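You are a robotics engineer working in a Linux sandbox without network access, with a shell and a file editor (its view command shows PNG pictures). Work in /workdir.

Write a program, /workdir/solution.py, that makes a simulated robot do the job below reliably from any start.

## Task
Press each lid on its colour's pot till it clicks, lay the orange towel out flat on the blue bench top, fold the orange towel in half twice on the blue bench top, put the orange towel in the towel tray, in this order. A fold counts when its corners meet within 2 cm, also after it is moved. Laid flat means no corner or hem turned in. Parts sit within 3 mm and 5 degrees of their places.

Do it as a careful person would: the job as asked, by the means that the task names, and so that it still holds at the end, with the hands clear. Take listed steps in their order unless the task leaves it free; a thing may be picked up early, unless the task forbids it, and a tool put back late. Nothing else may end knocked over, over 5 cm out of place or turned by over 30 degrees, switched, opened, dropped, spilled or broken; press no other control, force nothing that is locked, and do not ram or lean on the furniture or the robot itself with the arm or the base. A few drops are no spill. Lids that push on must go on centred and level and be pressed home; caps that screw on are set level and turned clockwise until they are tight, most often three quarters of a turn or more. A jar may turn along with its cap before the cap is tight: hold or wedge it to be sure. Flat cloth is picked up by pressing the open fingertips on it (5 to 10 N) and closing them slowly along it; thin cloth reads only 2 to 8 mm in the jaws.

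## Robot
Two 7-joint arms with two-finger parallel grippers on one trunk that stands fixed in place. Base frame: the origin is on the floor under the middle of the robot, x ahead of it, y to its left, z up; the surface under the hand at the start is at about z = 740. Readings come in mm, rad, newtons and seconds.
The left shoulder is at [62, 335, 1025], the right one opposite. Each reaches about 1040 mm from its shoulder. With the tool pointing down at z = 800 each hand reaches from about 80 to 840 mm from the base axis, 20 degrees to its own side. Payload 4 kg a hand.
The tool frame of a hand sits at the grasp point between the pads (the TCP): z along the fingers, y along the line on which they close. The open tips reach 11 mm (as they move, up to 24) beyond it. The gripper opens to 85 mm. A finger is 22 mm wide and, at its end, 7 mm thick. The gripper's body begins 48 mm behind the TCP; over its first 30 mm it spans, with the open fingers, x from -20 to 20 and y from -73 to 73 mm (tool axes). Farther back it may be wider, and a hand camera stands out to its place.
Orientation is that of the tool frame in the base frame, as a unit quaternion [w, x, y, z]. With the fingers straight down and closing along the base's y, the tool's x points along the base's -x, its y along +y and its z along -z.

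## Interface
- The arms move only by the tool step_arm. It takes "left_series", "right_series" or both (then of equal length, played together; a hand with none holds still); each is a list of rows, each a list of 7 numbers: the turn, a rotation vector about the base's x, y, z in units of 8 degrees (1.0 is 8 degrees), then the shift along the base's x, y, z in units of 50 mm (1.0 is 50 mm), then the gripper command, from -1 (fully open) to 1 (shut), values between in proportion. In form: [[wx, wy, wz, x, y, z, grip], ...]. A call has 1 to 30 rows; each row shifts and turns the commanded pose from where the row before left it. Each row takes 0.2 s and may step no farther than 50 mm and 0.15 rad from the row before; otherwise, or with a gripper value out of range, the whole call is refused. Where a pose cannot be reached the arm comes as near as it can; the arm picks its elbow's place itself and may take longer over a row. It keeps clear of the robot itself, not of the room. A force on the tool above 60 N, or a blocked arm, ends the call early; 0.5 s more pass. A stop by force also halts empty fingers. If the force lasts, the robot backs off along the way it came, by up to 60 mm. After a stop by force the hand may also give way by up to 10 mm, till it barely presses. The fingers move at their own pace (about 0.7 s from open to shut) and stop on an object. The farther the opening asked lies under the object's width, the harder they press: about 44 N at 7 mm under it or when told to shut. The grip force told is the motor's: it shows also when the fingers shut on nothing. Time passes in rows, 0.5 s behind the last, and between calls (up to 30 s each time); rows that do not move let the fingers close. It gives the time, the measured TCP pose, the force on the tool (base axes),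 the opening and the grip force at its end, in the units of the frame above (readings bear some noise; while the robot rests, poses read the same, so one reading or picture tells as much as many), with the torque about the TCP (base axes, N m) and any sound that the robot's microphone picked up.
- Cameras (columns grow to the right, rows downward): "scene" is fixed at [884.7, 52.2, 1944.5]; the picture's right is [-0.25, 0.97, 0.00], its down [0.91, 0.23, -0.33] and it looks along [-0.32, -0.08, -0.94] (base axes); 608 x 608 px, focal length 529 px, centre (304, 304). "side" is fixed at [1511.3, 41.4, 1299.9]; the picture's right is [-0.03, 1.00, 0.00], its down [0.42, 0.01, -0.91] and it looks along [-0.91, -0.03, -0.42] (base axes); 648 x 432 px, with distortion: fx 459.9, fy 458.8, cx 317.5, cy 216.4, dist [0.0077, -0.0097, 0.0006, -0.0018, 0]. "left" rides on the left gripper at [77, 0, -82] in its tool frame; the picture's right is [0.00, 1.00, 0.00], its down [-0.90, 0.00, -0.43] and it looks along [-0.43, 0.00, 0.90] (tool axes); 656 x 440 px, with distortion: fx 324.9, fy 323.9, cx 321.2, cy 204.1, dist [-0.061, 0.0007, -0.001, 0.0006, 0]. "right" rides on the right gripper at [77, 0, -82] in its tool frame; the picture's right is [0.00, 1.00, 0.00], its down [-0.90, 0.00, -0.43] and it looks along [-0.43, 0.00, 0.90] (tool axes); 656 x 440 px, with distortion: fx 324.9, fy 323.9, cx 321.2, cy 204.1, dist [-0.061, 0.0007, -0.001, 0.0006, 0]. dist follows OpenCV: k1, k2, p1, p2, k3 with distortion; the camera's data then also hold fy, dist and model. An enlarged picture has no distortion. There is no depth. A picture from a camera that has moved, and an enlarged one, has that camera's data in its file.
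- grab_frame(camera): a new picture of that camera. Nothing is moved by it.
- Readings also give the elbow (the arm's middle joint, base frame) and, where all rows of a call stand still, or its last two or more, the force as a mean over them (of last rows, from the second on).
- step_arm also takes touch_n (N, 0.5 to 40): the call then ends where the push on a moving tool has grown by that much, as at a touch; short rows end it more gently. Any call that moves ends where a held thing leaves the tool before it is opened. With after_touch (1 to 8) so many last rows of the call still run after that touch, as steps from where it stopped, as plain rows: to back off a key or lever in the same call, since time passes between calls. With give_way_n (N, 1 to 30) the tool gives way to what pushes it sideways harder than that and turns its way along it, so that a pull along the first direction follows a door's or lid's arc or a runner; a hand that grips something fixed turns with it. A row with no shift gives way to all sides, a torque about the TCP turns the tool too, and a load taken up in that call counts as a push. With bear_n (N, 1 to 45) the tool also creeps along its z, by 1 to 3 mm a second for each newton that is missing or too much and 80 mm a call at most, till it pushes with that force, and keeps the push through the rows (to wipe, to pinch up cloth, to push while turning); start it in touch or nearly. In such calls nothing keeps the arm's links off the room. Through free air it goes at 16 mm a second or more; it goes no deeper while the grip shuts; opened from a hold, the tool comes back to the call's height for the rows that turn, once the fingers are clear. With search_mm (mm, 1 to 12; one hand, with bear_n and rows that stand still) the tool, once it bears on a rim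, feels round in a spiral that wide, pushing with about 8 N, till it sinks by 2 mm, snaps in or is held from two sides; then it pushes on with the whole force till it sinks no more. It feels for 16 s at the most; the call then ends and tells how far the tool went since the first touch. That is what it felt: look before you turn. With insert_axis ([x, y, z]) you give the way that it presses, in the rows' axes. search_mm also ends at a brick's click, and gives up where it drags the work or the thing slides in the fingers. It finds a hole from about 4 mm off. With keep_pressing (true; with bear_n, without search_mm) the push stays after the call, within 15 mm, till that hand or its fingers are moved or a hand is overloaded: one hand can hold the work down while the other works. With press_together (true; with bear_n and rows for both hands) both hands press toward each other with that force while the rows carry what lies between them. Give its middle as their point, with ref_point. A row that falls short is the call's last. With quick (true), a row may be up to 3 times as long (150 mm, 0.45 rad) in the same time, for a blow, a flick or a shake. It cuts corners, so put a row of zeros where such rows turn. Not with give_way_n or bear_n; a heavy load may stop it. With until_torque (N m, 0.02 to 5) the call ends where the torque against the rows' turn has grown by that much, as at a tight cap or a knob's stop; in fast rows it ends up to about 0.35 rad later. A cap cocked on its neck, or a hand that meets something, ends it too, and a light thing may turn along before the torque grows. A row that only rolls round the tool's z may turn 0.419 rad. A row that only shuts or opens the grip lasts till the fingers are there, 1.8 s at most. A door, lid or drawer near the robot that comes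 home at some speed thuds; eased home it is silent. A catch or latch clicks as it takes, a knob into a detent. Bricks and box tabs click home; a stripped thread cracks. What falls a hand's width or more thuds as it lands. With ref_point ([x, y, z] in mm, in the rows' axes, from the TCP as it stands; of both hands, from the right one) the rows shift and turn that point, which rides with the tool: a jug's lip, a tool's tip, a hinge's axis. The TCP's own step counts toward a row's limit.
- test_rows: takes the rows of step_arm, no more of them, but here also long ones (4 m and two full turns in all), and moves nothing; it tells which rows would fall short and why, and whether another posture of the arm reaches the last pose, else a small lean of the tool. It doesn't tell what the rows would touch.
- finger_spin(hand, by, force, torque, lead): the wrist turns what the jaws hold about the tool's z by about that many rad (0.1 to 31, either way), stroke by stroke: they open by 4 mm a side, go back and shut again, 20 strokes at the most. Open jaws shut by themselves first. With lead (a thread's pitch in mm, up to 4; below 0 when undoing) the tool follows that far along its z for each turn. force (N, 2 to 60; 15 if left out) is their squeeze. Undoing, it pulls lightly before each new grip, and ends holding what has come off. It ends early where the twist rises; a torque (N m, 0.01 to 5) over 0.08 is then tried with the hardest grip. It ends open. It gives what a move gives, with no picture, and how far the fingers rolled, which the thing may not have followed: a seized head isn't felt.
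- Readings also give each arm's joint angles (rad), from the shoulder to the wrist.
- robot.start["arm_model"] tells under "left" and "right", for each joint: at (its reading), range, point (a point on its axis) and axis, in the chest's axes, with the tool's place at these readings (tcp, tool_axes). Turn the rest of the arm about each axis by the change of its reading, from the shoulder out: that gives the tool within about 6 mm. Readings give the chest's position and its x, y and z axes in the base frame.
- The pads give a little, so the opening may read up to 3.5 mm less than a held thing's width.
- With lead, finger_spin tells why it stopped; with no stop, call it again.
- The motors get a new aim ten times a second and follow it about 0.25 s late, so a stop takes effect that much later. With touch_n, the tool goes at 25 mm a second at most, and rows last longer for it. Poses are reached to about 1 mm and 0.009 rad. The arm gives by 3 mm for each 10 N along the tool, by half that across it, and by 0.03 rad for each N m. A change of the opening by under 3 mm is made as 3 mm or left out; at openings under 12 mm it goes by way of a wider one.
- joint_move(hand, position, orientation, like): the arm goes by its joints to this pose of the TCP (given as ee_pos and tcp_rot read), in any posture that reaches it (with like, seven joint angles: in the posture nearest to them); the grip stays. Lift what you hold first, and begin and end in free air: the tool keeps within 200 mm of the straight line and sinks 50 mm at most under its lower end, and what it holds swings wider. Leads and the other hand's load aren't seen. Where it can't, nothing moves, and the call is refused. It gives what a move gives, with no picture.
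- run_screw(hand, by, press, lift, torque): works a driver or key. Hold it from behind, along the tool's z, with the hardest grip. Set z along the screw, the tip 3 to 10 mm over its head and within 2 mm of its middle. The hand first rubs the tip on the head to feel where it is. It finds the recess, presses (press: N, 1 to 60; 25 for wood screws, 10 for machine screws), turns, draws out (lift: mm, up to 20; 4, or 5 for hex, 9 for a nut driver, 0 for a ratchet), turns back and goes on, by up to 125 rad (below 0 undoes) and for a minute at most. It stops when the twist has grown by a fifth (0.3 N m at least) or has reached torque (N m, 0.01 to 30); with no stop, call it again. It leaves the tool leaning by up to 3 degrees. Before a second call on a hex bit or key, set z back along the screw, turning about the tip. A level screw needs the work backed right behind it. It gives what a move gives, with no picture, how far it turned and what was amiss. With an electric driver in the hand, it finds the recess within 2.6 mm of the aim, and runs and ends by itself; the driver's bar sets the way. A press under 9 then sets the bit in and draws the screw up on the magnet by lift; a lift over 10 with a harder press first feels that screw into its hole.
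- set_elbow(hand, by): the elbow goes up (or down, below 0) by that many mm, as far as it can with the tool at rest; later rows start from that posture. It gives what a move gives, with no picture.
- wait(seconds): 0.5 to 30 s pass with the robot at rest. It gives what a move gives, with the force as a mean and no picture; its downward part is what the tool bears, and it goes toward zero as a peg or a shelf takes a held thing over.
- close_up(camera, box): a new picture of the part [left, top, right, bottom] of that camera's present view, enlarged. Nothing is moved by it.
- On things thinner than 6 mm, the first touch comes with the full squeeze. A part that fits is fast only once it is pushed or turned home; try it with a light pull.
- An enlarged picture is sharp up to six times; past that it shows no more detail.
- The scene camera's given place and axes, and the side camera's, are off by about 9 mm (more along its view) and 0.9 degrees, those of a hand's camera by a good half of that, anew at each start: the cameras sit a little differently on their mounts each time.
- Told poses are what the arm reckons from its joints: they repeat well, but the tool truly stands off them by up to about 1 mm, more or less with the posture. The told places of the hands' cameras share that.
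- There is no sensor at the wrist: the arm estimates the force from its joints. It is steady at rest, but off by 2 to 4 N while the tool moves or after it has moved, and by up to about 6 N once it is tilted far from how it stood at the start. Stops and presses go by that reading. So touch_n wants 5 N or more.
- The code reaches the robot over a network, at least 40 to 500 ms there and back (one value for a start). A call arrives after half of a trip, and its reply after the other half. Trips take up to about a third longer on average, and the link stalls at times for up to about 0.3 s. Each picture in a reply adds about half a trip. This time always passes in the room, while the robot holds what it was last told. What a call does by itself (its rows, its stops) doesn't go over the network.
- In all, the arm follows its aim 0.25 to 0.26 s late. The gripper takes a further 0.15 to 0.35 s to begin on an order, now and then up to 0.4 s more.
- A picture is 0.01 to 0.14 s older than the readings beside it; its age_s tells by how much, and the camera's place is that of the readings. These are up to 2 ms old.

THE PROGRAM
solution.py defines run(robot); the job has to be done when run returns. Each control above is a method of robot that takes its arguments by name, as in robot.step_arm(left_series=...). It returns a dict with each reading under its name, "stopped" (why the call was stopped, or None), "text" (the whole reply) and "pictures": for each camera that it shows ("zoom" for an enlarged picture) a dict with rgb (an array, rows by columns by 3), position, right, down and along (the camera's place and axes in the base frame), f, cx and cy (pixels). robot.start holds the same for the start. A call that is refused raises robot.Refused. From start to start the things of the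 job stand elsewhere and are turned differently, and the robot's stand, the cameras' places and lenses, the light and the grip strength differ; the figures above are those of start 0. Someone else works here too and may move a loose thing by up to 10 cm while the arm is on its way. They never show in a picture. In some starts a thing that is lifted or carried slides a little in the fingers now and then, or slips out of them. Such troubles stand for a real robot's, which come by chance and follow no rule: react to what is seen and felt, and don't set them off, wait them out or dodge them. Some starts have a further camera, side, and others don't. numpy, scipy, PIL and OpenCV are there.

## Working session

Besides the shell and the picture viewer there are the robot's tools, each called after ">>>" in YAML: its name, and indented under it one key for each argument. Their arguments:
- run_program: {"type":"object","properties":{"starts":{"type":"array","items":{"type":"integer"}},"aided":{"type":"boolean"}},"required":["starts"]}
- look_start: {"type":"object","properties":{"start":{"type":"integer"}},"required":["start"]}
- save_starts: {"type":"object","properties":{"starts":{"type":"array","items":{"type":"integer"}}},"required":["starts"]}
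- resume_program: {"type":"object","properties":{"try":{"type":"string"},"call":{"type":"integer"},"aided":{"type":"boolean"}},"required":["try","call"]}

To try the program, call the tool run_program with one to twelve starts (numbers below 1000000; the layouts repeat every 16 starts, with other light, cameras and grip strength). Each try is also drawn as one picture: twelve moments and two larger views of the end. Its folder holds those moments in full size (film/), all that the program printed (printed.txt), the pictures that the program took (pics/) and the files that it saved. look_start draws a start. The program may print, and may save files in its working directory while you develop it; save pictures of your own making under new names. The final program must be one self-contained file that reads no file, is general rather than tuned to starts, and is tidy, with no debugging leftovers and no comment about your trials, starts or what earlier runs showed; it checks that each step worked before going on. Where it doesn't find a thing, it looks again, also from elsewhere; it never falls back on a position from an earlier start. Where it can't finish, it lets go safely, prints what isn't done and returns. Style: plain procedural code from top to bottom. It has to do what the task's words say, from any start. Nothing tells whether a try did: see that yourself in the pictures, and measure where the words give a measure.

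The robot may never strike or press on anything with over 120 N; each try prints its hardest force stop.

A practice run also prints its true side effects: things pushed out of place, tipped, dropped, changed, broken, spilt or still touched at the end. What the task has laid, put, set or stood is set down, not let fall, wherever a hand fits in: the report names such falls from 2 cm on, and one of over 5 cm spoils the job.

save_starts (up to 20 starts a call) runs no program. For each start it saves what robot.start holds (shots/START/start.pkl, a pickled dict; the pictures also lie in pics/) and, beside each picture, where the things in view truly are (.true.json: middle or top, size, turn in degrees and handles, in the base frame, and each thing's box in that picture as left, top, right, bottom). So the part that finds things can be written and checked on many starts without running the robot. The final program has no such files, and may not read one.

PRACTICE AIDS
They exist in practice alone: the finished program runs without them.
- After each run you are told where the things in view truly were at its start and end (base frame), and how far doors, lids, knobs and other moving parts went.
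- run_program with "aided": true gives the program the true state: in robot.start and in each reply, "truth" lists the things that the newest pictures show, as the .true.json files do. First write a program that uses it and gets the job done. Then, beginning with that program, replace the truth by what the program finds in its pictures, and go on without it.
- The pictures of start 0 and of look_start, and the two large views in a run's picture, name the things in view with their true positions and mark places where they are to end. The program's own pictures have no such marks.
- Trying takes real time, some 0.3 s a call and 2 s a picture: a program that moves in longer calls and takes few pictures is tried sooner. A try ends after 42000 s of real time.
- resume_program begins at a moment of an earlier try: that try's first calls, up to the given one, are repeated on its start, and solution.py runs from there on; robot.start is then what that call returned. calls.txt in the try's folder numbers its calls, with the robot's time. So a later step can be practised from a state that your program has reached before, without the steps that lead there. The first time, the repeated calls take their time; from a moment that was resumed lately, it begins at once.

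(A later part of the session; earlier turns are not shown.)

```bash
cd /workdir; sed -n 135,205p src/50_handling.py; cat src/60_spread.py
```

```text
def tighten(hands):
    """Jaws that have come to rest on cloth without squeezing it do so once they are slackened and shut again."""
    for _ in range(3):
        slack = [hand for hand in hands if thickness(hand) > 1 and reading(hand, "grasp_force") < FIRM_GRIP]
        if slack:
            note('slack', [(hand, thickness(hand), float(reading(hand, 'grasp_force'))) for hand in slack])  #dev
            move(*[{"rows": rows, **{hand: shifted(aim[hand], [0, 0, rise], part * (thickness(hand) + 3)) for hand in slack}}
                   for rise, part, rows in ((-8, 0, 2), (-9, 1, 2), (-8, 0, 4), (0, 0, 2))])


def ease_up(grips):
    """Lifts new holds a little: the fingers only shut fully, and show what they have, once they are off the bench."""
    halfway, lifted = ({hand: shifted(aim[hand], [0, 0, part * EASING]) for hand in grips} for part in (0.5, 1))
    move(halfway, {"rows": 1}, lifted, {"rows": 1}, step=EASING / 4)
    tighten(grips)
    for hand, (place, closing, lead) in grips.items():
        state["twist"][hand] = angle_of(lead) - aim[hand][5]
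        note('pinched', hand, np.round(place), 'w', thickness(hand), 'g', reading(hand, 'grasp_force'), 'lean', round(length(aim[hand][3:5])), 'twist', round(wrap(state['twist'][hand])))  #dev


def ease_down(hands):
    move({hand: shifted(aim[hand], [0, 0, -EASING]) for hand in hands}, step=EASING / 4)


def withdraw(hands):
    move({hand: shifted(aim[hand], -50 * tool_axes(aim[hand])[:, 2]) for hand in hands}, step=17)


def let_go(hands, opening=50.0):
    set_opening(hands, opening)
    withdraw(hands)


def undo_pinch(hands, opening):
    """Presses the pinched cloth on the bench again, and spreads it with the opening fingers."""
    ease_down(hands)
    work_fingers(hands, opening, 6)
    withdraw(hands)


def pinch(grips, pile, plan=None, opening=PINCH_OPENING, only=HANDS, least_lean=0):
    """Presses the open fingertips on the cloth and closes them along it; tells whether each hand holds a fold."""
    poses = {hand: at for hand, at in pressing_poses(grips, opening, least_lean).items() if hand in only}
    if not touch_down(poses, pile, plan):
        return False
    work_fingers(poses, 0, 9)
    ease_up({hand: grips[hand] for hand in poses})
    if all(thickness(hand) > 1 for hand in poses):
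        return True
    undo_pinch(poses, opening)
    return False


def smooth_out(strokes, pile):
    """Sets two fingertips down at a place and spreads them: one holds the cloth, the other wipes it outward."""
    grips = {hand: (place + 6 * outward, outward, -outward) for hand, (place, outward) in strokes.items()}
    poses = pressing_poses(grips, 12)
    closing = {hand: heading(at[5] + 90) for hand, at in poses.items()}
    outward = {hand: way * np.sign(way @ strokes[hand][1]) for hand, way in closing.items()}
    touch_down({hand: shifted(at, [0, 0, 0, *(2 * outward[hand])]) for hand, at in poses.items()}, pile)
    work_fingers(strokes, 70, 7, {hand: np.append(29 * way, 0) for hand, way in outward.items()})
    withdraw(strokes)
    report('smoothed')  #dev


def fingers_fit(place, closing):
    reach = PINCH_OPENING / 2 + 14
    return all(room_at(point) > 3 for point in patch(place, closing, (-reach, 0, reach), left_of(closing), (-13, 13)))


def corner_grip(corner, deep=False):


# ---------------------------------------------------------------- laying it out flat

HEM_SPAN = TOWEL_WIDTH - 2 * SIDE_INSET   # between two holds on the corners of a hem
HEM_DROP = TOWEL_LENGTH - HEM_INSET - 8   # how far the towel hangs down from them
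CLEAN = 0.8                               # the most flaw that a corner may have to be trusted as one of the towel's own


def hand_for(corner):
    """The hand that, holding this corner, has the hem hanging on the robot's side of its fingers."""
    return "left" if left_of(corner["hem"]) @ corner["side"] > 0 else "right"


def can_pinch(hand, corner):
    try:
        pressing_poses({hand: corner_grip(corner)}, PINCH_OPENING)
    except Lost:
        return False
    return True


def take_hold(plan, stacked, skip):
    """Pinches the towel at its best corner after `skip` of them; gives the hand, and whether that corner is clean."""
    corners = [corner for corner in corners_of(plan) if corner_grip(corner)]
    for corner in (corners[skip:] + corners[:skip])[:4]:
        fitting = hand_for(corner) if corner["woven"] else "left" if corner["inward"][1] < 0 else "right"
        hand = fitting if can_pinch(fitting, corner) else OTHER[fitting]
        park(OTHER[hand])
        taken = take_corner(hand, corner, first_opening=PINCH_OPENING if corner["woven"] and not stacked else NIP_OPENING)
        if taken:
            return hand, taken["flaw"] < CLEAN and hand_for(taken) == hand
    raise Lost


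def trail_out(hand):
    """Hangs the towel from a hand and trails it out on the bench; gives the corners at its end, the best first."""
    side = SIDE[hand]
    rise = leant_out(hand, shifted(aim[hand], [0, 0, max(0.0, 930 - aim[hand][2])]))
    carry({hand: rise}, {hand: holding(hand, strip_place(210, -side * 140), 530, (0, -side))}, {"rows": 3})
    carry({hand: holding(hand, strip_place(210, side * 120), 270, (0, -side))},
          {hand: holding(hand, strip_place(210, side * 225), 150, (0, -side))}, step=30)
    expected = strip_place(210, -side * 60)
    plan = plan_of(look(OTHER[hand], expected, BENCH, 400, side * 90 - bearing(OTHER[hand], expected)))
    trailing = [corner for corner in corners_of(plan)
                if length(corner["tip"] - fingertips(hand)[:2]) > 215 and side * corner["inward"][1] > -0.2]
    note('trailing', [(np.round(c['tip']), c['flaws']) for c in trailing])  #dev
    return sorted(trailing, key=lambda corner: 40 * np.clip(corner["flaw"], 1, 2) + side * corner["tip"][1])


def leave_lying(hand):
    """Lowers a hold to the bench and lets go, without disturbing the rest of the towel."""
    park(OTHER[hand])
    place = np.clip(fingertips(hand)[:2], strip_place(0, -160), strip_place(600, 160))
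    move({hand: holding(hand, place, 15, (0, -SIDE[hand]))}, step=30)
    let_go([hand])


def lay_as_triangle(keeper):
    """Lays the towel down from two opposite ends and lets go of one; the corners between point to the robot."""
    free, side = OTHER[keeper], SIDE[keeper]
    span = np.clip(held_line()[1] - 10, 240, 320)
    carry(both_holding(strip_place(200), 280, span), both_holding(strip_place(150), 390, span))
    span = tauten(strip_place(150), 390, 390)
    carry(both_holding(strip_place(20), 330, span), {"rows": 2}, step=25)
    side_view()  #dev
    aside = next((side * way for way in range(-20, 90, 10)
                  if room_at(strip_place(360, side * (way - span / 2))) > 60), side * 90)
    carry(both_holding(strip_place(125), 215, span), both_holding(strip_place(320, aside), 72, span),
          both_holding(strip_place(360, aside), 68, span), step=26)
    carry({free: holding(free, strip_place(360, aside - side * (span / 2 - 15)), 20, (0, side))}, step=20)
    let_go([free])
    raise_elbow(keeper)


def take_other_end_of_hem(keeper):
    """Looks for the corner whose hem runs to the hand that holds the triangle, and pinches it with the other."""
    free, held = OTHER[keeper], fingertips(keeper)[:2]
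    corners = corners_of(plan_of(look(free, held - [200, SIDE[keeper] * 150], BENCH, 380)))
    note('peaks', keeper, np.round(held), [(np.round(c['tip']), round(float(c['flaw']), 1), round(c['hem'] @ unit(held - c['tip']), 2), round(length(held - c['tip']))) for c in corners])  #dev
    for corner in corners:
        to_keeper = held - corner["tip"]
        if corner["woven"] and corner["hem"] @ unit(to_keeper) > 0.88 and 155 < length(to_keeper) < TOWEL_WIDTH + 5:
            return take_corner(free, corner) is not None
    return False


def take_hem_by_triangle(plan, stacked, skip):
    """Tries to get hold of both ends of a hem of the crumpled towel; where it cannot, it leaves cleaner corners bare."""
    keeper, trusted = take_hold(plan, stacked, skip)
    trailing = trail_out(keeper)
    trusted = trusted and thickness(keeper) < 3.5
    note('keeper', keeper, trusted, thickness(keeper), [round(float(c['flaw']), 1) for c in trailing])  #dev
    if trusted or all(corner["flaw"] >= CLEAN for corner in trailing):
        if any(take_corner(OTHER[keeper], corner, deep=trusted) for corner in trailing[:2]):
            lay_as_triangle(keeper)
            if take_other_end_of_hem(keeper):
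                return True
    leave_lying(keeper)
    return False


def take_bare_hem(ends):
    """Pinches both ends of a hem at once; tells whether it has them."""
    left, right = sorted(ends, key=lambda end: -end["tip"][1] - 0.15 * SIDE[hand_for(end)] * TOWEL_WIDTH / 2)
    return pinch({"left": corner_grip(left), "right": corner_grip(right)}, 24)


def lay_from_hem():
    """Lays the towel down toward the robot, till the held hem is past the bench's edge and can fall open there."""
    span = np.clip(held_line()[1], 200, HEM_SPAN - 8)
    hoist(strip_place(300), HEM_DROP + 45, span, 90)
    span = tauten(strip_place(300), HEM_DROP + 45, HEM_SPAN)
    path = laying_path(strip_place(-24), heading(180), HEM_DROP)
    carry(both_holding(path[0][0], HEM_DROP + 30, span), both_holding(*path[0], span), {"rows": 2}, step=25)
    side_view()  #dev
    beyond = strip_place(max(-50, 212 - state["near"]))
    carry(*[both_holding(*station, span) for station in path[1:-1]], both_holding(beyond, 12, span), step=24)
    report('laid')  #dev
    let_go(HANDS)


def hangs_over_edge(outline):
    """Whether the towel lies open across the bench's near edge."""
    at_edge = outline[outline[:, 0] < state["near"] + 22]
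    far_end = outline[outline[:, 0] > outline[:, 0].max() - 70]
    return len(at_edge) > 0 and np.ptp(at_edge[:, 1]) > 200 and np.ptp(far_end[:, 1]) > 250


def front():
    """How far in from the near edge the hands can work on a hem."""
    return max(28, 315 - state["near"])


def draw_in(plan):
    """Presses the shut fingertips on the towel's far end and slides it till all of it is on the bench."""
    shape = shape_of(plan)
    far = shape["corners"][np.argsort(shape["corners"][:, 0])[2:]]
    across = unit(far[0] - far[1]) * np.sign(far[0][1] - far[1][1])
    start, goal = far.mean(0) + 75 * left_of(across), strip_place(front() + TOWEL_LENGTH - 75)

    def pressing(part):
        way = unit(across + part * (heading(90) - across))
        return {hand: level_pose(hand, start + part * (goal - start) + SIDE[hand] * 122 * way, -2, 180, 0) for hand in HANDS}

    touch_down(pressing(0), 12)
    move({"rows": 2}, *[{hand: shifted(at, [0, 0, 2]) for hand, at in pressing(part).items()}
                        for part in np.linspace(0.1, 1, 10)], step=16, bear_n=7)
    withdraw(HANDS)


def lies_flat(shape):
    """Whether the towel shows its full size, straight edges and all four corners."""
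    full_size = np.all(shape["sizes"] > [TOWEL_LENGTH - 6, TOWEL_WIDTH - 15])
    return full_size and shape["ends"].max() < 14 and shape["gaps"].max() < 9 and shape["stray"] < 2.5


def nearly_flat(shape):
    return np.all(shape["sizes"] > [TOWEL_LENGTH - 70, TOWEL_WIDTH - 14]) and shape["stray"] < 4.2


def smooth_corners(shape):
    """Wipes out the corners that are curled or turned in, and the near hem if that is folded back."""
    along, folded_back = shape["along"], TOWEL_LENGTH - shape["sizes"][0]
    for end in (-1, 1):
        strokes = {}
        for corner, gap in zip(shape["corners"], shape["gaps"]):
            side = np.sign((corner - shape["centre"]) @ left_of(along))
            hand, outward = "left" if side > 0 else "right", unit(end * along + side * left_of(along))
            if end * (corner - shape["centre"]) @ along < 0:
                continue
            if end < 0 and folded_back > 12:
                strokes[hand] = (corner + (folded_back + 26) * along - side * 30 * left_of(along), -along)
            elif gap > 6:
                strokes[hand] = (corner - max(70, 2 * gap + 26) * outward, outward)
        note('strokes', end, list(strokes))  #dev
        if strokes:
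            for hand in set(HANDS) - set(strokes):
                park(hand)
            smooth_out(strokes, 14)


def spread_towel(stacked):
    """Lays the towel out flat, choosing each move by how it lies; gives its plan.

    `stacked` tells that it may still be folded, so that what looks like a corner is several of them.
    """
    draws = wipes = hem_grasps = losses = 0
    while True:
        plan = overview()
        shape = shape_of(plan)
        if lies_flat(shape):
            return plan
        stacked = stacked and not nearly_flat(shape)
        hems = [hem for hem in bare_hems(plan) if all(corner_grip(end) for end in hem)]
        try:
            if hangs_over_edge(plan["outline"]) and draws < 2 and not stacked:
                note('ACTION draw')  #dev
                draws += 1
                draw_in(plan)
            elif nearly_flat(shape) and wipes < 1:
                note('ACTION smooth')  #dev
                wipes += 1
                smooth_corners(shape)
            elif state["reply"]["time"] > state["deadline"]:
                raise Trouble("the towel could not be laid out flat in time")
            else:
                note('ACTION', hem_grasps, [[(np.round(c['tip']), round(float(c['flaw']), 1)) for c in hem] for hem in hems])  #dev
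                if hems and hem_grasps < 3 and not stacked:
                    hem_grasps += 1
                    held = take_bare_hem(hems[-1 if nearly_flat(shape) else 0])
                else:
                    hem_grasps = 0
                    held = take_hem_by_triangle(plan, stacked, losses % 3)
                stacked, losses = False, 0
                if held:
                    lay_from_hem()
                    draws = wipes = 0
        except Lost:
            note('LOST', __import__('traceback').format_exc().split('File')[-2:])  #dev
            losses += 1
            put_down()
```

```bash
cd /workdir; cat src/20_seeing.py src/35_bench.py src/40_towelsight.py
```

```text
# ---------------------------------------------------------------- seeing

def view_pose(hand, target, distance, turn=0.0):
    """The pose whose camera looks at a point from that distance, as steeply as the arm's reach lets it."""
    outward = bearing(hand, target)
    for extra in range(0, 60, 3):
        lean = 23 * heading(outward + turn) + extra * heading(outward)
        at = pose((0, 0), 0, outward + 180 + turn, OPEN, lean)
        at[:3] = target - tool_axes(at) @ (CAMERA_PLACE + distance * SIGHT_LINE)
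        if within_reach(hand, at):
            break
    return at


def snap(hand):
    """A picture from the hand's camera, with the camera's place and axes put right."""
    move({hand: aim[hand]})
    picture = state["robot"].grab_frame(camera=hand)["pictures"][hand]
    tool = measured_axes(hand)
    told_axes = np.column_stack([picture["right"], picture["down"], picture["along"]])
    smooth = cv2.GaussianBlur(picture["rgb"], (0, 0), 0.8).astype(np.float32) / 255
    return {
        "hand": hand, "tool": tool, "rgb": smooth, "hsv": cv2.cvtColor(smooth, cv2.COLOR_RGB2HSV),
        "place": np.array(picture["position"]) + tool @ mount[hand][:3],
        "axes": Rotation.from_rotvec(tool @ mount[hand][3:]).as_matrix() @ told_axes,
        "lens": np.array([[picture["f"], 0, picture["cx"]],
                          [0, picture.get("fy", picture["f"]), picture["cy"]], [0, 0, 1]], float),
        "distortion": np.array(picture.get("dist", np.zeros(5)), float)}


def look(hand, place, z, distance, turn=0.0):
    travel(hand, view_pose(hand, np.array([place[0], place[1], z]), distance, turn))
    return snap(hand)


def on_level(view, pixels, z):
    """Where the rays through these pixels meet the level z."""
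    flat = cv2.undistortPoints(np.reshape(pixels, (-1, 1, 2)).astype(float), view["lens"], view["distortion"])
    rays = np.column_stack([flat[:, 0], np.ones(len(flat))]) @ view["axes"].T
    return view["place"][:2] + rays[:, :2] * (z - view["place"][2]) / np.minimum(rays[:, 2:], -0.05)


def to_pixels(view, points):
    local = (np.reshape(points, (-1, 3)) - view["place"]) @ view["axes"]
    flat = local[:, :2] / np.maximum(local[:, 2:], 1.0)
    square = np.minimum((flat ** 2).sum(1, keepdims=True), 3.0)
    k1, k2, p1, p2, k3 = view["distortion"]
    bent = flat * (1 + square * (k1 + square * (k2 + square * k3)) + 2 * flat @ [[p2], [p1]]) + square * [p2, p1]
    return bent * np.diag(view["lens"])[:2] + view["lens"][:2, 2]


def sample(view, image, points):
    """The values of an image of this view at some points of the room."""
    columns, rows = np.round(to_pixels(view, points)).astype(int).T
    return image[rows.clip(0, image.shape[0] - 1), columns.clip(0, image.shape[1] - 1)]


def outlines(mask, least_area):
    found = cv2.findContours(mask.astype(np.uint8), cv2.RETR_EXTERNAL, cv2.CHAIN_APPROX_NONE)[0]
    return [outline[:, 0] for outline in found if cv2.contourArea(outline) > least_area]


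def tinted(hsv, hue, spread, least_saturation):
    return (np.abs(wrap(hsv[..., 0] - hue)) < spread) & (hsv[..., 1] > least_saturation) & (hsv[..., 2] > 0.1)


def fit_circle(points):
    """Centre, radius and scatter of the circle through some points."""
    middle = points.mean(0)
    offsets = points - middle
    terms = np.column_stack([2 * offsets, np.ones(len(points))])
    centre = middle + np.linalg.lstsq(terms, (offsets ** 2).sum(1), rcond=None)[0][:2]
    radii = np.linalg.norm(points - centre, axis=1)
    return centre, radii.mean(), radii.std()


# ---------------------------------------------------------------- the free strip of bench

TRAY_RIM, TRAY_HALF = BENCH + 35, np.array([150.0, 120.0])
RACK_HALF = np.array([152.0, 30.0])
PLAN_ORIGIN, PLAN_SHAPE = np.array([150, -650]), (900, 1400)


def disc_kernel(radius):
    return cv2.getStructuringElement(cv2.MORPH_ELLIPSE, (2 * radius + 1, 2 * radius + 1))


def look_down(hand, place, distance):
    """A view from straight above a place, its long side along x and the fingers out of the way."""
    park(OTHER[hand])
    target = place + [0, SIDE[hand] * distance / 10]
    return look(hand, target, BENCH, distance, -SIDE[hand] * 90 - bearing(hand, target))


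def redrawn(view, z):
    """The level z of a view as seen from above at 1 mm a cell, rows along x and columns along y."""
    rows, columns = (size // 5 for size in PLAN_SHAPE)
    cells = np.stack(np.mgrid[:rows, :columns], -1) * 5 + 2 + PLAN_ORIGIN
    pixels = to_pixels(view, np.dstack([cells, np.full((rows, columns), z)])).reshape(rows, columns, 2)
    return cv2.remap(view["rgb"], cv2.resize(pixels.astype(np.float32), PLAN_SHAPE[::-1]), None, cv2.INTER_LINEAR)


def largest_outline(mask, least_area):
    """The places round the largest patch of a redrawn view."""
    return max(outlines(mask, least_area), key=cv2.contourArea, default=np.zeros((0, 2)))[:, ::-1] + 1.0 * PLAN_ORIGIN


def box_round(points):
    """Centre, long axis (pointing ahead) and sizes of the smallest rectangle round some points."""
    centre, sizes, angle = cv2.minAreaRect(points.astype(np.float32))
    return np.array(centre), heading(wrap(angle + 90 * (sizes[0] < sizes[1]), 180)), np.sort(sizes)[::-1]


def tones(rgb):
    """How much bluer and how much lighter than the bench each cell is."""
    red, green, blue = np.moveaxis(np.log(rgb + 0.02), -1, 0)
    lit = rgb.max(-1) > 0.2
    bench = lit & (np.abs(blue - red - np.percentile((blue - red)[lit], 75)) < 0.08)
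    return blue - red - np.median((blue - red)[bench]), green - np.median(green[bench])


def find_tray(spots):
    """Looks down on these spots till it has the white tray squarely below the camera."""
    for distance in (520, 440):
        for spot in spots:
            for _ in range(3):
                blueness, lightness = tones(redrawn(look_down("left", spot, distance), TRAY_RIM))
                white = (np.abs(blueness + 0.39) < 0.31) & (lightness > np.maximum(-0.05, 0.2 + blueness))
                outline = largest_outline(cv2.morphologyEx(white.astype(np.uint8), cv2.MORPH_OPEN, disc_kernel(1)), 15000)
                if len(outline) == 0:
                    break
                centre, along, sizes = box_round(outline)
                note('tray', np.round(centre), round(angle_of(along)), np.round(sizes))  #dev
                if length(centre - spot) < 100 and np.abs(sizes - 2 * TRAY_HALF).max() < 14:
                    state["tray"] = (centre, along, TRAY_HALF)
                    return
                spot = centre
    raise Trouble("the tray was not found")


def find_near_edge():
    """Where the blue of the bench begins, coming from the robot."""
    for back in (60, 140, 0):
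        spot = np.array([state["rack"][0][0] - back, state["middle"]])
        blueness, lightness = tones(redrawn(look_down("left", spot, 480), BENCH))
        column = int(spot[1] - PLAN_ORIGIN[1])
        blue = ((np.abs(blueness) < 0.14) & (lightness > -0.5))[:, column - 150:column + 50].mean(1) > 0.6
        first = np.argmax(np.convolve(blue, np.ones(12), "valid") == 12)
        if 0 < first < state["rack"][0][0] - RACK_HALF[0] - PLAN_ORIGIN[0] + 10:
            return float(PLAN_ORIGIN[0] + first)
    raise Trouble("the bench's edge was not found")


def tray_spots():
    return [state["rack"][0] + offset for offset in ((70, 660), (70, 900), (300, 660), (70, 420), (300, 900))]


def find_free_strip():
    """Finds the strip between the pots' rack and the tray, and the bench's near edge."""
    pots = np.array(list(state["pots"].values()))
    state["rack"] = (pots.mean(0), np.linalg.svd(pots - pots.mean(0))[2][0], RACK_HALF)
    find_tray(tray_spots())
    bounds = [centre[1] + way * (half @ np.abs(along[::-1]))
              for (centre, along, half), way in ((state["rack"], 1), (state["tray"], -1))]
    state["middle"] = np.mean(bounds)
    state["near"] = find_near_edge()
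    note('strip', state['near'], np.round(bounds))  #dev


def strip_place(depth, aside=0.0):
    """A place on the free strip, that far in from the near edge."""
    return np.array([state["near"] + depth, state["middle"] + aside])


def outside(box, place):
    """How far a place is outside the rack or the tray; below 0 inside."""
    centre, along, half_sizes = state[box]
    beyond = np.abs([(place - centre) @ along, (place - centre) @ left_of(along)]) - half_sizes
    return length(np.maximum(beyond, 0)) + min(beyond.max(), 0)


def room_at(place):
    """How far a place is from the rack, the tray's walls and the near edge."""
    return min(place[0] - state["near"] + 12, outside("rack", place), abs(outside("tray", place) + 3) - 3)


# ---------------------------------------------------------------- seeing the towel

TOWEL_LENGTH, TOWEL_WIDTH = 426.0, 294.0


def plan_of(view, z=BENCH + 2):
    """Where a view shows orange, where cloth (stripes included) and where bare ground, and the towel's outline."""
    rgb = redrawn(view, z)
    hsv = cv2.cvtColor(rgb, cv2.COLOR_RGB2HSV)
    orange = tinted(hsv, 19, 10, 0.45)
    if orange.any():
        hue, saturation, brightness = np.median(hsv[orange], axis=0)
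        orange = tinted(hsv, hue, 7, max(0.45, 0.68 * saturation)) & (hsv[..., 2] > 0.33 * brightness)
    orange = cv2.morphologyEx(orange.astype(np.uint8), cv2.MORPH_OPEN, disc_kernel(2))
    cloth = cv2.morphologyEx(orange, cv2.MORPH_CLOSE, disc_kernel(9))
    cloth = cv2.morphologyEx(cloth, cv2.MORPH_OPEN, disc_kernel(3))
    return {"orange": orange, "cloth": cloth, "bare": (cloth == 0) & (hsv[..., 2] > 0.25),
            "rgb": rgb,  #dev
            "outline": largest_outline(cloth, 2500)}


def share(plan, layer, places):
    """The part of some places at which a layer of the plan is set."""
    rows, columns = np.round(np.reshape(places, (-1, 2)) - PLAN_ORIGIN).astype(int).T
    return plan[layer][rows.clip(0, PLAN_SHAPE[0] - 1), columns.clip(0, PLAN_SHAPE[1] - 1)].mean()


def patch(origin, first, first_steps, second, second_steps):
    return [origin + a * first + b * second for a in first_steps for b in second_steps]


def evenly_spaced(outline):
    closed = np.vstack([outline, outline[:1]])
    closed[1:-1] = (closed[:-2] + closed[1:-1] + closed[2:]) / 3
    run = np.append(0, np.cumsum(np.linalg.norm(np.diff(closed, axis=0), axis=1)))
    return np.column_stack([np.interp(np.arange(0, run[-1]), run, closed[:, axis]) for axis in (0, 1)])


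def fit_line(points):
    """A point on the line, its direction from the first point to the last, and the scatter about it."""
    middle = points.mean(0)
    along, across = np.linalg.svd(points - middle, full_matrices=False)[2]
    return middle, along * np.sign(along @ (points[-1] - points[0])), np.std(points @ across)


def crossing(start, first, end, second):
    """Where the line from `start` along `first` meets that from `end` along `second`."""
    return start + first * np.linalg.solve(np.column_stack([first, -second]), end - start)[0]


def stripe_mismatch(plan, start, hem, side):
    """Near 0 where the cloth is plain along that hem and then shows one stripe running with it."""
    profile = np.array([share(plan, "orange", patch(start, hem, range(7, 45, 2), side, [way])) for way in range(60)])
    stripe = 18 + np.argmin(profile[18:56])
    return profile[stripe] + 1 - profile[5:stripe - 10].mean()


def corners_of(plan):
    """The points that stick out of the towel's outline, those most like a corner of its own first.

    Each has its tip, the directions of its hem and side, and a flaw: under 1 for a corner that is square,
    has straight edges, lies clear on the bench and shows the first stripe along its hem.
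    """
    if len(plan["outline"]) == 0:
        return []
    points = evenly_spaced(plan["outline"])
    before, after = np.roll(points, 28, 0), np.roll(points, -28, 0)
    bulge = np.linalg.norm(points - (before + after) / 2, axis=1)
    corners = []
    for index in np.argsort(-bulge):
        if bulge[index] < 9:
            break
        nearby = np.take(bulge, range(index - 20, index + 21), mode="wrap")
        if bulge[index] < nearby.max() or not share(plan, "cloth", (before[index] + after[index]) / 2):
            continue
        (start, first, wobble), (end, second, waver) = (
            fit_line(np.take(points, index + way * np.arange(7, 52), 0, mode="wrap")) for way in (1, -1))
        skew = abs(np.degrees(np.arccos(np.clip(first @ second, -1, 1))) - 90)
        tip = points[index]
        if skew < 40:
            tip = crossing(start, first, end, second)
        mismatch, hem, side = min(((stripe_mismatch(plan, tip, hem, side), hem, side)
                                   for hem, side in ((first, second), (second, first))), key=lambda fit: fit[0])
        around = patch(tip, hem, range(0, 41, 8), side, [-8]) + patch(tip, side, range(0, 41, 8), hem, [-8])
        flaws = [skew / 20, max(wobble, waver) / 2.2, length(tip - points[index]) / 9, mismatch / 0.5,
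                 (1 - share(plan, "bare", around)) / 0.4, 1.5 * (tip[0] < state["near"] + 6)]
        corners.append({"tip": tip if length(tip - points[index]) < 9 else points[index], "hem": hem, "side": side,
                        "inward": unit(hem + side), "flaw": max(flaws), "woven": max(flaws) < 1.3})
        corners[-1]['flaws'] = np.round(flaws, 2)  #dev
    return sorted(corners, key=lambda corner: corner["flaw"])


def hem_end(plan, corner):
    """Follows a hem from its corner along the outline; gives its other end, or None if too little of it is bare."""
    points = evenly_spaced(plan["outline"])
    start = np.argmin(np.linalg.norm(points - corner["tip"], axis=1))
    track = max((np.take(points, start + way * np.arange(350), 0, mode="wrap") for way in (1, -1)),
                key=lambda track: (track[40] - track[0]) @ corner["hem"])
    for end in range(60, 330):
        back = unit(track[end - 55] - track[end])
        if unit(track[end] - track[end + 12]) @ back < np.cos(np.radians(40)):
            break
    sense = np.sign(left_of(corner["hem"]) @ corner["side"])
    stretches = [(track[way], unit(track[way + 50] - track[way])) for way in range(20, end - 80, 20)]
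    striped = [stripe_mismatch(plan, place, hem, sense * left_of(hem)) < 0.5 for place, hem in stretches]
    tip, side = track[end + 4], -sense * left_of(back)
    if not 215 < length(tip - corner["tip"]) < TOWEL_WIDTH + 14 or np.mean(striped) < 0.8:
        return None
    return {"tip": tip, "hem": back, "side": side, "inward": unit(back + side), "flaw": 2.0, "woven": True}


def bare_hems(plan):
    """The hems that lie open to the hands, the best first, each as its clean corner and its other end."""
    corners = corners_of(plan)
    hems = []
    for corner in corners:
        end = hem_end(plan, corner) if corner["flaw"] < 1.2 else None
        if end:
            match = [other for other in corners if length(other["tip"] - end["tip"]) < 16 and other["flaw"] < 1]
            hems.append((corner, match[0] if match and match[0]["hem"] @ end["hem"] > 0.8 else end))
    return sorted(hems, key=lambda hem: 20 * (hem[0]["flaw"] + hem[1]["flaw"]) - length(hem[0]["tip"] - hem[1]["tip"]))


def shape_of(plan):
    """The four-sided figure that the towel's edges make.

    It has a centre, a long axis, sizes and corners; `gaps` tells how far the cloth stays short of each corner,
    `ends` how much the lengths of facing edges differ, and `stray` how crooked the worst edge is.
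    """
    points = evenly_spaced(plan["outline"])
    centre, along, sizes = box_round(points)
    edges = []
    for outward, half in zip((along, left_of(along), -along, -left_of(along)), np.tile(sizes / 2, 2)):
        ahead, aside = (points - centre) @ outward, (points - centre) @ left_of(outward)
        abreast = np.abs(aside) < 0.7 * (sizes.sum() / 2 - half)
        on_edge = abreast & (ahead > min(half / 2, ahead[abreast].max() - 10))
        edges.append(fit_line(points[on_edge][np.argsort(aside[on_edge])]))
    corners = np.array([crossing(*edge[:2], *following[:2]) for edge, following in zip(edges, edges[1:] + edges[:1])])
    lengths = np.linalg.norm(corners - np.roll(corners, -1, 0), axis=1).reshape(2, 2)
    shape = {"centre": corners.mean(0), "along": unit(corners[0] - corners[1] + corners[3] - corners[2]),
             "sizes": lengths.mean(0), "ends": np.ptp(lengths, axis=0), "corners": corners,
             "gaps": np.linalg.norm(points - corners[:, None], axis=2).min(1), "stray": max(edge[2] for edge in edges)}
    note('shape', np.round(shape['centre']), round(angle_of(shape['along'])), *[np.round(shape[k], 1) for k in ('sizes', 'ends', 'gaps', 'stray')])  #dev
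    return shape


def on_stripe(plan, place, across):
    """The place moved along `across` onto the middle of the stripe beside it."""
    ways = np.arange(-20, 21)
    pale = [1.001 - share(plan, "orange", patch(place, across, [way], left_of(across), range(-10, 11, 2)))
            for way in ways]
    return place + across * np.average(ways, weights=pale)


def edge_near(plan, place, inward):
    """The place moved along `inward` onto the edge of the cloth beside it."""
    ways = np.arange(-32, 33)
    covered = sum(share(plan, "cloth", patch(place, inward, [way], left_of(inward), range(-12, 13, 2))) for way in ways)
    return place + inward * (ways[-1] + 1 - covered)


def undisturbed(plan, hands):
    """Whether these hands' cameras see the towel where the plan has it."""
    roomy = {"cloth": cv2.dilate(plan["cloth"], disc_kernel(12))}
    seen = [plan_of(snap(hand), BENCH + 4)["outline"] for hand in hands]
    note('undisturbed', [round(share(roomy, 'cloth', o), 3) if len(o) else None for o in seen])  #dev
    return all(len(outline) and share(roomy, "cloth", outline) > 0.9 for outline in seen)


def overview(distance=520.0, expected=None):
    """A plan of the whole towel, wherever it lies."""
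    spots = [strip_place(*spot) for spot in ((230, 0), (230, 200), (230, -200), (430, 0), (230, 400), (230, -400))]
    for spot in spots if expected is None else [expected] + spots:
        for _ in range(3):
            plan = plan_of(look_down("left" if spot[1] > -120 else "right", spot, distance))
            if len(plan["outline"]) == 0:
                break
            seen = (plan["outline"].min(0) + plan["outline"].max(0)) / 2
            if abs(seen[1] - spot[1]) < 35 and abs(seen[0] - spot[0]) < 120:
                break
            spot = seen
        if len(plan["outline"]):
            report('overview')  #dev
            return plan
    raise Trouble("the towel was not found")
```

>>> resume_program:
  try: "038_start105"
  call: 248
  aided: true

```text
start 105: the program ran to its end; ended at 592 s after 100 calls; force stops 0; side effects: none; picture: runs/061_start105/film.png
truly, at the start (base frame, mm): red pot lid middle [569.0, -550.0, 746.0], turned 15.0 degrees; yellow pot lid middle [754.0, -382.0, 746.0], turned 174.0 degrees; green pot lid middle [707.0, -514.0, 746.0], turned -136.0 degrees; purple pot lid middle [472.0, -515.0, 746.0], turned 153.0 degrees; orange towel middle [623.0, -16.0, 758.0], its own corners [[634.0, -37.0, 741.0], [691.0, -107.0, 758.0], [699.0, -28.0, 741.0], [551.0, 97.0, 741.0]], 29% lying open; blue bench top top [680.0, -100.0, 740.0], turned -90.0 degrees; tray top [592.0, 329.0, 744.0], turned -95.0 degrees
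truly, at the end (base frame, mm): red pot lid middle [406.0, -400.0, 783.0], turned 26.0 degrees; yellow pot lid middle [482.0, -400.0, 783.0], turned 169.0 degrees; green pot lid middle [558.0, -400.0, 783.0], turned -128.0 degrees; purple pot lid middle [634.0, -400.0, 783.0], turned 171.0 degrees; orange towel middle [446.0, -82.0, 743.0], its own corners [[340.0, -221.0, 741.0], [357.0, 66.0, 741.0], [335.0, 48.0, 741.0], [326.0, -193.0, 741.0]], 50% lying open; blue bench top top [680.0, -100.0, 740.0], turned -90.0 degrees; tray top [592.0, 329.0, 744.0], turned -95.0 degrees
```

```bash
cd /workdir; ls runs | tail -3; grep "## " runs/061_start105/trace.txt | cut -c1-260
```

```text
059_start105
060_start105
061_start105
## REPORT start hems 294 292 sides 8 6 diag 300 286 top 752.0 open 0.5 [[364, -238, 1], [362, 56, 1], [361, 62, 3], [362, -230, 3]]
## shape [464. -88.] -90 [292.1 208. ] [3.4 0.2] [1.5 0.2 3.  6.5] 1.3
## undisturbed [np.float64(1.0), np.float64(1.0)]
## pinched right [373. -83.] w 2.5 g 32.0 lean 16 twist -180
## drawn in [360.11154848 -83.42380271] 2 [17.  12.5]
## REPORT lifted hems 267 251 sides 14 7 diag 264 254 top 781.0 open 0.48 [[350, -218, 1], [355, 49, 1], [349, 46, 3], [346, -205, 1]]
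## REPORT overview hems 289 268 sides 16 9 diag 283 274 top 755.0 open 0.5 [[356, -231, 1], [359, 58, 1], [353, 52, 3], [352, -216, 1]]
## shape [459. -86.] 89 [288.6 207.1] [8.6 0.1] [3.3 5.9 3.5 2.5] 1.3
## undisturbed [np.float64(1.0), np.float64(1.0)]
## pinched right [369. -81.] w 2.5 g 32.0 lean 16 twist 180
## drawn in [355.91901132 -80.50711614] 2 [ 6.4 -1.8]
## REPORT lifted hems 283 245 sides 26 17 diag 270 258 top 780.0 open 0.48 [[351, -223, 1], [359, 60, 1], [348, 47, 3], [345, -198, 1]]
## REPORT overview hems 288 250 sides 27 16 diag 276 262 top 759.0 open 0.49 [[356, -231, 1], [357, 57, 1], [347, 45, 3], [348, -205, 1]]
## shape [457. -86.] 90 [289.2 205.3] [8.7 3.2] [5.9 4.8 5.8 7.2] 2.2
## undisturbed [np.float64(1.0), np.float64(1.0)]
## pinched right [368. -81.] w 2.5 g 31.5 lean 16 twist -180
## drawn in [353.9687702  -81.33026232] 3 [8.  5.1]
## REPORT lifted hems 273 240 sides 24 14 diag 263 250 top 781.0 open 0.48 [[350, -222, 1], [354, 51, 1], [344, 41, 3], [343, -199, 1]]
## REPORT overview hems 289 263 sides 23 13 diag 283 269 top 757.0 open 0.5 [[355, -232, 1], [356, 57, 1], [345, 51, 2], [343, -212, 1]]
## shape [451. -86.] 89 [289.2 207.4] [7.8 0.7] [ 5.8 13.4  4.   7.3] 1.7
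## undisturbed [np.float64(1.0), np.float64(1.0)]
## pinched right [358. -80.] w 2.5 g 31.6 lean 16 twist -180
## drawn in [346.27502506 -79.53705973] 1 [12.1  3. ]
## REPORT lifted hems 268 219 sides 32 29 diag 248 241 top 788.0 open 0.48 [[339, -215, 1], [352, 53, 1], [331, 33, 1], [325, -186, 1]]
## REPORT overview hems 288 241 sides 31 28 diag 269 261 top 768.0 open 0.5 [[340, -221, 1], [357, 66, 1], [335, 48, 1], [326, -193, 1]]
```

```bash
cd /workdir; ls -la dev | head -70; ls runs | wc -l; for r in runs/03[9]* runs/04* runs/05[0-5]* runs/05[7-9]*; do echo "== $r"; grep "## " $r/trace.txt | grep -E "pinched|drawn in" | cut -c1-110 | head -14; done
```

```text
total 10444
drwxr-xr-x  3 agent agent     4096 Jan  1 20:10 .
drwxr-xr-x 15 agent agent     4096 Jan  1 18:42 ..
drwxr-xr-x  2 agent agent     4096 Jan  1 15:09 __pycache__
-rw-r--r--  1 agent agent      841 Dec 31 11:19 brief.py
-rw-r--r--  1 agent agent 10444254 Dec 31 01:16 calib.pkl
-rw-r--r--  1 agent agent     2057 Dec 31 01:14 calib.py
-rw-r--r--  1 agent agent     2011 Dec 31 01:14 calib2.py
-rw-r--r--  1 agent agent     3182 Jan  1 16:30 common.py
-rw-r--r--  1 agent agent      636 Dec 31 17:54 crop.py
-rw-r--r--  1 agent agent     1502 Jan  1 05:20 dry.py
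-rw-r--r--  1 agent agent     1060 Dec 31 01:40 exp1.py
-rw-r--r--  1 agent agent      993 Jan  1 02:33 exp10.py
-rw-r--r--  1 agent agent      975 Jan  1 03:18 exp11.py
-rw-r--r--  1 agent agent      785 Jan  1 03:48 exp12.py
-rw-r--r--  1 agent agent     1263 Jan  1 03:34 exp13.py
-rw-r--r--  1 agent agent     2293 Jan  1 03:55 exp14.py
-rw-r--r--  1 agent agent     1097 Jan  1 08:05 exp15.py
-rw-r--r--  1 agent agent     2224 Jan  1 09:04 exp16.py
-rw-r--r--  1 agent agent      730 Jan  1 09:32 exp17.py
-rw-r--r--  1 agent agent     1004 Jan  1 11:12 exp18.py
-rw-r--r--  1 agent agent     1553 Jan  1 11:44 exp19.py
-rw-r--r--  1 agent agent     2586 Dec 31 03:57 exp2.py
-rw-r--r--  1 agent agent     1729 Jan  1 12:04 exp20.py
-rw-r--r--  1 agent agent      444 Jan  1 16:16 exp21.py
-rw-r--r--  1 agent agent     1909 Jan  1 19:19 exp22.py
-rw-r--r--  1 agent agent     1873 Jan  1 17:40 exp23.py
-rw-r--r--  1 agent agent     1765 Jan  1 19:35 exp24.py
-rw-r--r--  1 agent agent     1755 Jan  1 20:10 exp25.py
-rw-r--r--  1 agent agent     2710 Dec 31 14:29 exp3.py
-rw-r--r--  1 agent agent     1033 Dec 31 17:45 exp4.py
-rw-r--r--  1 agent agent      565 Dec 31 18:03 exp5.py
-rw-r--r--  1 agent agent      918 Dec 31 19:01 exp6.py
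-rw-r--r--  1 agent agent      743 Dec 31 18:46 exp7.py
-rw-r--r--  1 agent agent      756 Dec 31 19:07 exp8.py
-rw-r--r--  1 agent agent     1554 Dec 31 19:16 exp9.py
-rw-r--r--  1 agent agent      386 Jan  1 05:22 expA.py
-rw-r--r--  1 agent agent     1092 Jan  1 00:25 grips.py
-rw-r--r--  1 agent agent      995 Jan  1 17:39 latch.py
-rw-r--r--  1 agent agent     1203 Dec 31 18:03 layouts.py
-rw-r--r--  1 agent agent     7664 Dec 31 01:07 lib.py
-rw-r--r--  1 agent agent     1607 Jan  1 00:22 lidstat.py
-rw-r--r--  1 agent agent     5399 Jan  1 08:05 mounts.pkl
-rw-r--r--  1 agent agent      892 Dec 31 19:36 ov.py
-rw-r--r--  1 agent agent     1037 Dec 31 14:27 pinches.py
-rw-r--r--  1 agent agent      697 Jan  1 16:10 pk.py
-rw-r--r--  1 agent agent      702 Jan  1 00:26 prof.py
-rw-r--r--  1 agent agent     1009 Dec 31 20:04 pstat.py
-rw-r--r--  1 agent agent     3996 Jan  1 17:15 reach.py
-rw-r--r--  1 agent agent      607 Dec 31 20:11 shapetest.py
-rw-r--r--  1 agent agent     1070 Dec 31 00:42 sheet.py
-rw-r--r--  1 agent agent     1077 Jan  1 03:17 show.py
-rw-r--r--  1 agent agent     2256 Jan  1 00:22 story.py
-rw-r--r--  1 agent agent     2807 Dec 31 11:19 tracer.py
-rw-r--r--  1 agent agent     1842 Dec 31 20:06 traytest.py
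-rw-r--r--  1 agent agent     1052 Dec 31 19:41 tri.py
-rw-r--r--  1 agent agent      945 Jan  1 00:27 tri2.py
-rw-r--r--  1 agent agent     2454 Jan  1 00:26 viz.py
-rw-r--r--  1 agent agent      762 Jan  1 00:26 who.py
-rw-r--r--  1 agent agent      954 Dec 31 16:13 zoom.py
-rw-r--r--  1 agent agent      612 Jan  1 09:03 zs.py
151
== runs/039_start105
## pinched right [360. -88.] w 2.2 g 31.7 lean 20 twist 180
== runs/040_start105
## pinched right [366. -88.] w 4.0 g 32.0 lean 20 twist -180
== runs/041_start105
## pinched right [360. -88.] w 4.7 g 11.6 lean 15 twist -180
== runs/042_start105
## pinched right [360. -88.] w 4.3 g 31.3 lean 20 twist 180
== runs/043_start105
## pinched right [360. -88.] w 2.9 g 3.9 lean 20 twist -180
== runs/044_start105
## pinched right [360. -88.] w 4.3 g 5.1 lean 12 twist -180
== runs/045_start105
## pinched right [360. -84.] w 2.5 g 31.3 lean 28 twist -180
== runs/046_start105
## pinched right [372. -88.] w 2.9 g 31.7 lean 10 twist -180
## pinched left [558. -88.] w 3.6 g 31.9 lean 0 twist 0
## pinched right [374. -89.] w 3.6 g 32.1 lean 10 twist 180
## pinched left [558. -90.] w 3.6 g 31.6 lean 0 twist 0
## pinched right [ 376. -116.] w 4.0 g 31.4 lean 10 twist -180
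## pinched left [ 560. -116.] w 3.6 g 31.7 lean 0 twist 0
== runs/047_start105
## pinched right [373. -88.] w 2.5 g 31.3 lean 10 twist -180
## pinched left [558. -88.] w 4.7 g 7.2 lean 0 twist 0
== runs/048_start105
## pinched right [372. -84.] w 2.5 g 31.8 lean 20 twist 180
## pinched left [558. -84.] w 4.7 g 6.9 lean 0 twist 0
## pinched right [374. -84.] w 4.0 g 32.3 lean 20 twist 180
## pinched left [558. -84.] w 6.1 g 11.8 lean 0 twist 0
== runs/049_start105
## pinched right [372. -88.] w 2.9 g 31.7 lean 10 twist -180
== runs/050_start105
## pinched right [372. -88.] w 2.9 g 31.7 lean 10 twist -180
## drawn in [359.3614706  -87.92173149] 2 [19.8 18.9]
## pinched left [558. -88.] w 4.3 g 7.4 lean 0 twist 0
## pinched right [ 368. -117.] w 2.5 g 28.5 lean 10 twist -180
## pinched left [ 552. -111.] w 3.6 g 30.4 lean 0 twist 0
## pinched right [ 367. -116.] w 2.2 g 31.7 lean 10 twist 180
## pinched left [ 551. -113.] w 3.6 g 31.8 lean 0 twist 0
## pinched right [ 367. -116.] w 2.2 g 31.6 lean 10 twist 180
## pinched left [ 551. -115.] w 3.6 g 31.8 lean 0 twist 0
== runs/051_start105
## pinched right [372. -88.] w 3.6 g 3.1 lean 10 twist 180
## drawn in [359.35195483 -87.92543946] 2 [17.8 17.9]
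## pinched left [558. -87.] w 4.7 g 5.2 lean 0 twist 0
== runs/052_start105
## pinched right [372. -88.] w 2.9 g 31.7 lean 10 twist -180
## drawn in [359.3614706  -87.92173149] 2 [19.8 18.9]
## pinched left [558. -88.] w 4.0 g 9.0 lean 0 twist 0
## pinched right [ 366. -127.] w 2.5 g 31.9 lean 11 twist 180
## pinched left [ 552. -121.] w 4.0 g 32.2 lean 4 twist 0
## pinched right [ 359. -115.] w 4.3 g 8.3 lean 11 twist -180
## pinched left [ 545. -113.] w 4.0 g 31.7 lean 4 twist 0
== runs/053_start105
== runs/054_start105
## pinched right [372. -88.] w 2.5 g 32.2 lean 10 twist -180
## drawn in [359.3614706  -87.92173149] 2 [17.3 13.8]
## pinched right [368. -91.] w 4.0 g 7.0 lean 10 twist -180
## drawn in [352.70503227 -90.89167411] 4 [19.7 10.6]
## pinched right [362. -82.] w 4.0 g 31.6 lean 10 twist -180
## drawn in [349.19291226 -81.59165096] 2 [18.3 15.8]
## pinched left [548. -95.] w 3.6 g 31.8 lean 0 twist 0
## pinched right [ 357. -129.] w 3.6 g 31.4 lean 40 twist -180
## pinched left [ 543. -114.] w 6.1 g 4.3 lean 0 twist 0
== runs/055_start105
## pinched right [372. -88.] w 3.2 g 5.2 lean 10 twist 180
## drawn in [359.3614706  -87.92173149] 2 [18.8 18. ]
## pinched left [558. -88.] w 4.3 g 6.8 lean 0 twist 0
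== runs/057_start105
## pinched right [372. -88.] w 2.5 g 32.2 lean 10 twist -180
## drawn in [359.35674561 -87.9390226 ] 2 [17.7 19.7]
## pinched left [558. -87.] w 4.3 g 7.3 lean 0 twist 0
== runs/058_start105
## pinched right [372. -88.] w 2.9 g 31.8 lean 10 twist -180
## drawn in [359.3614706  -87.92173149] 2 [28.5 25.6]
## pinched left [558. -88.] w 3.2 g 29.1 lean 0 twist 0
== runs/059_start105
## pinched left [550.  37.] w 2.2 g 31.7 lean 2 twist -170
## pinched right [ 549. -217.] w 1.4 g 31.9 lean 2 twist -170
## pinched right [373. -77.] w 2.9 g 32.4 lean 20 twist -180
## drawn in [360.14149335 -76.7236069 ] 2 [22.8  3.2]
```

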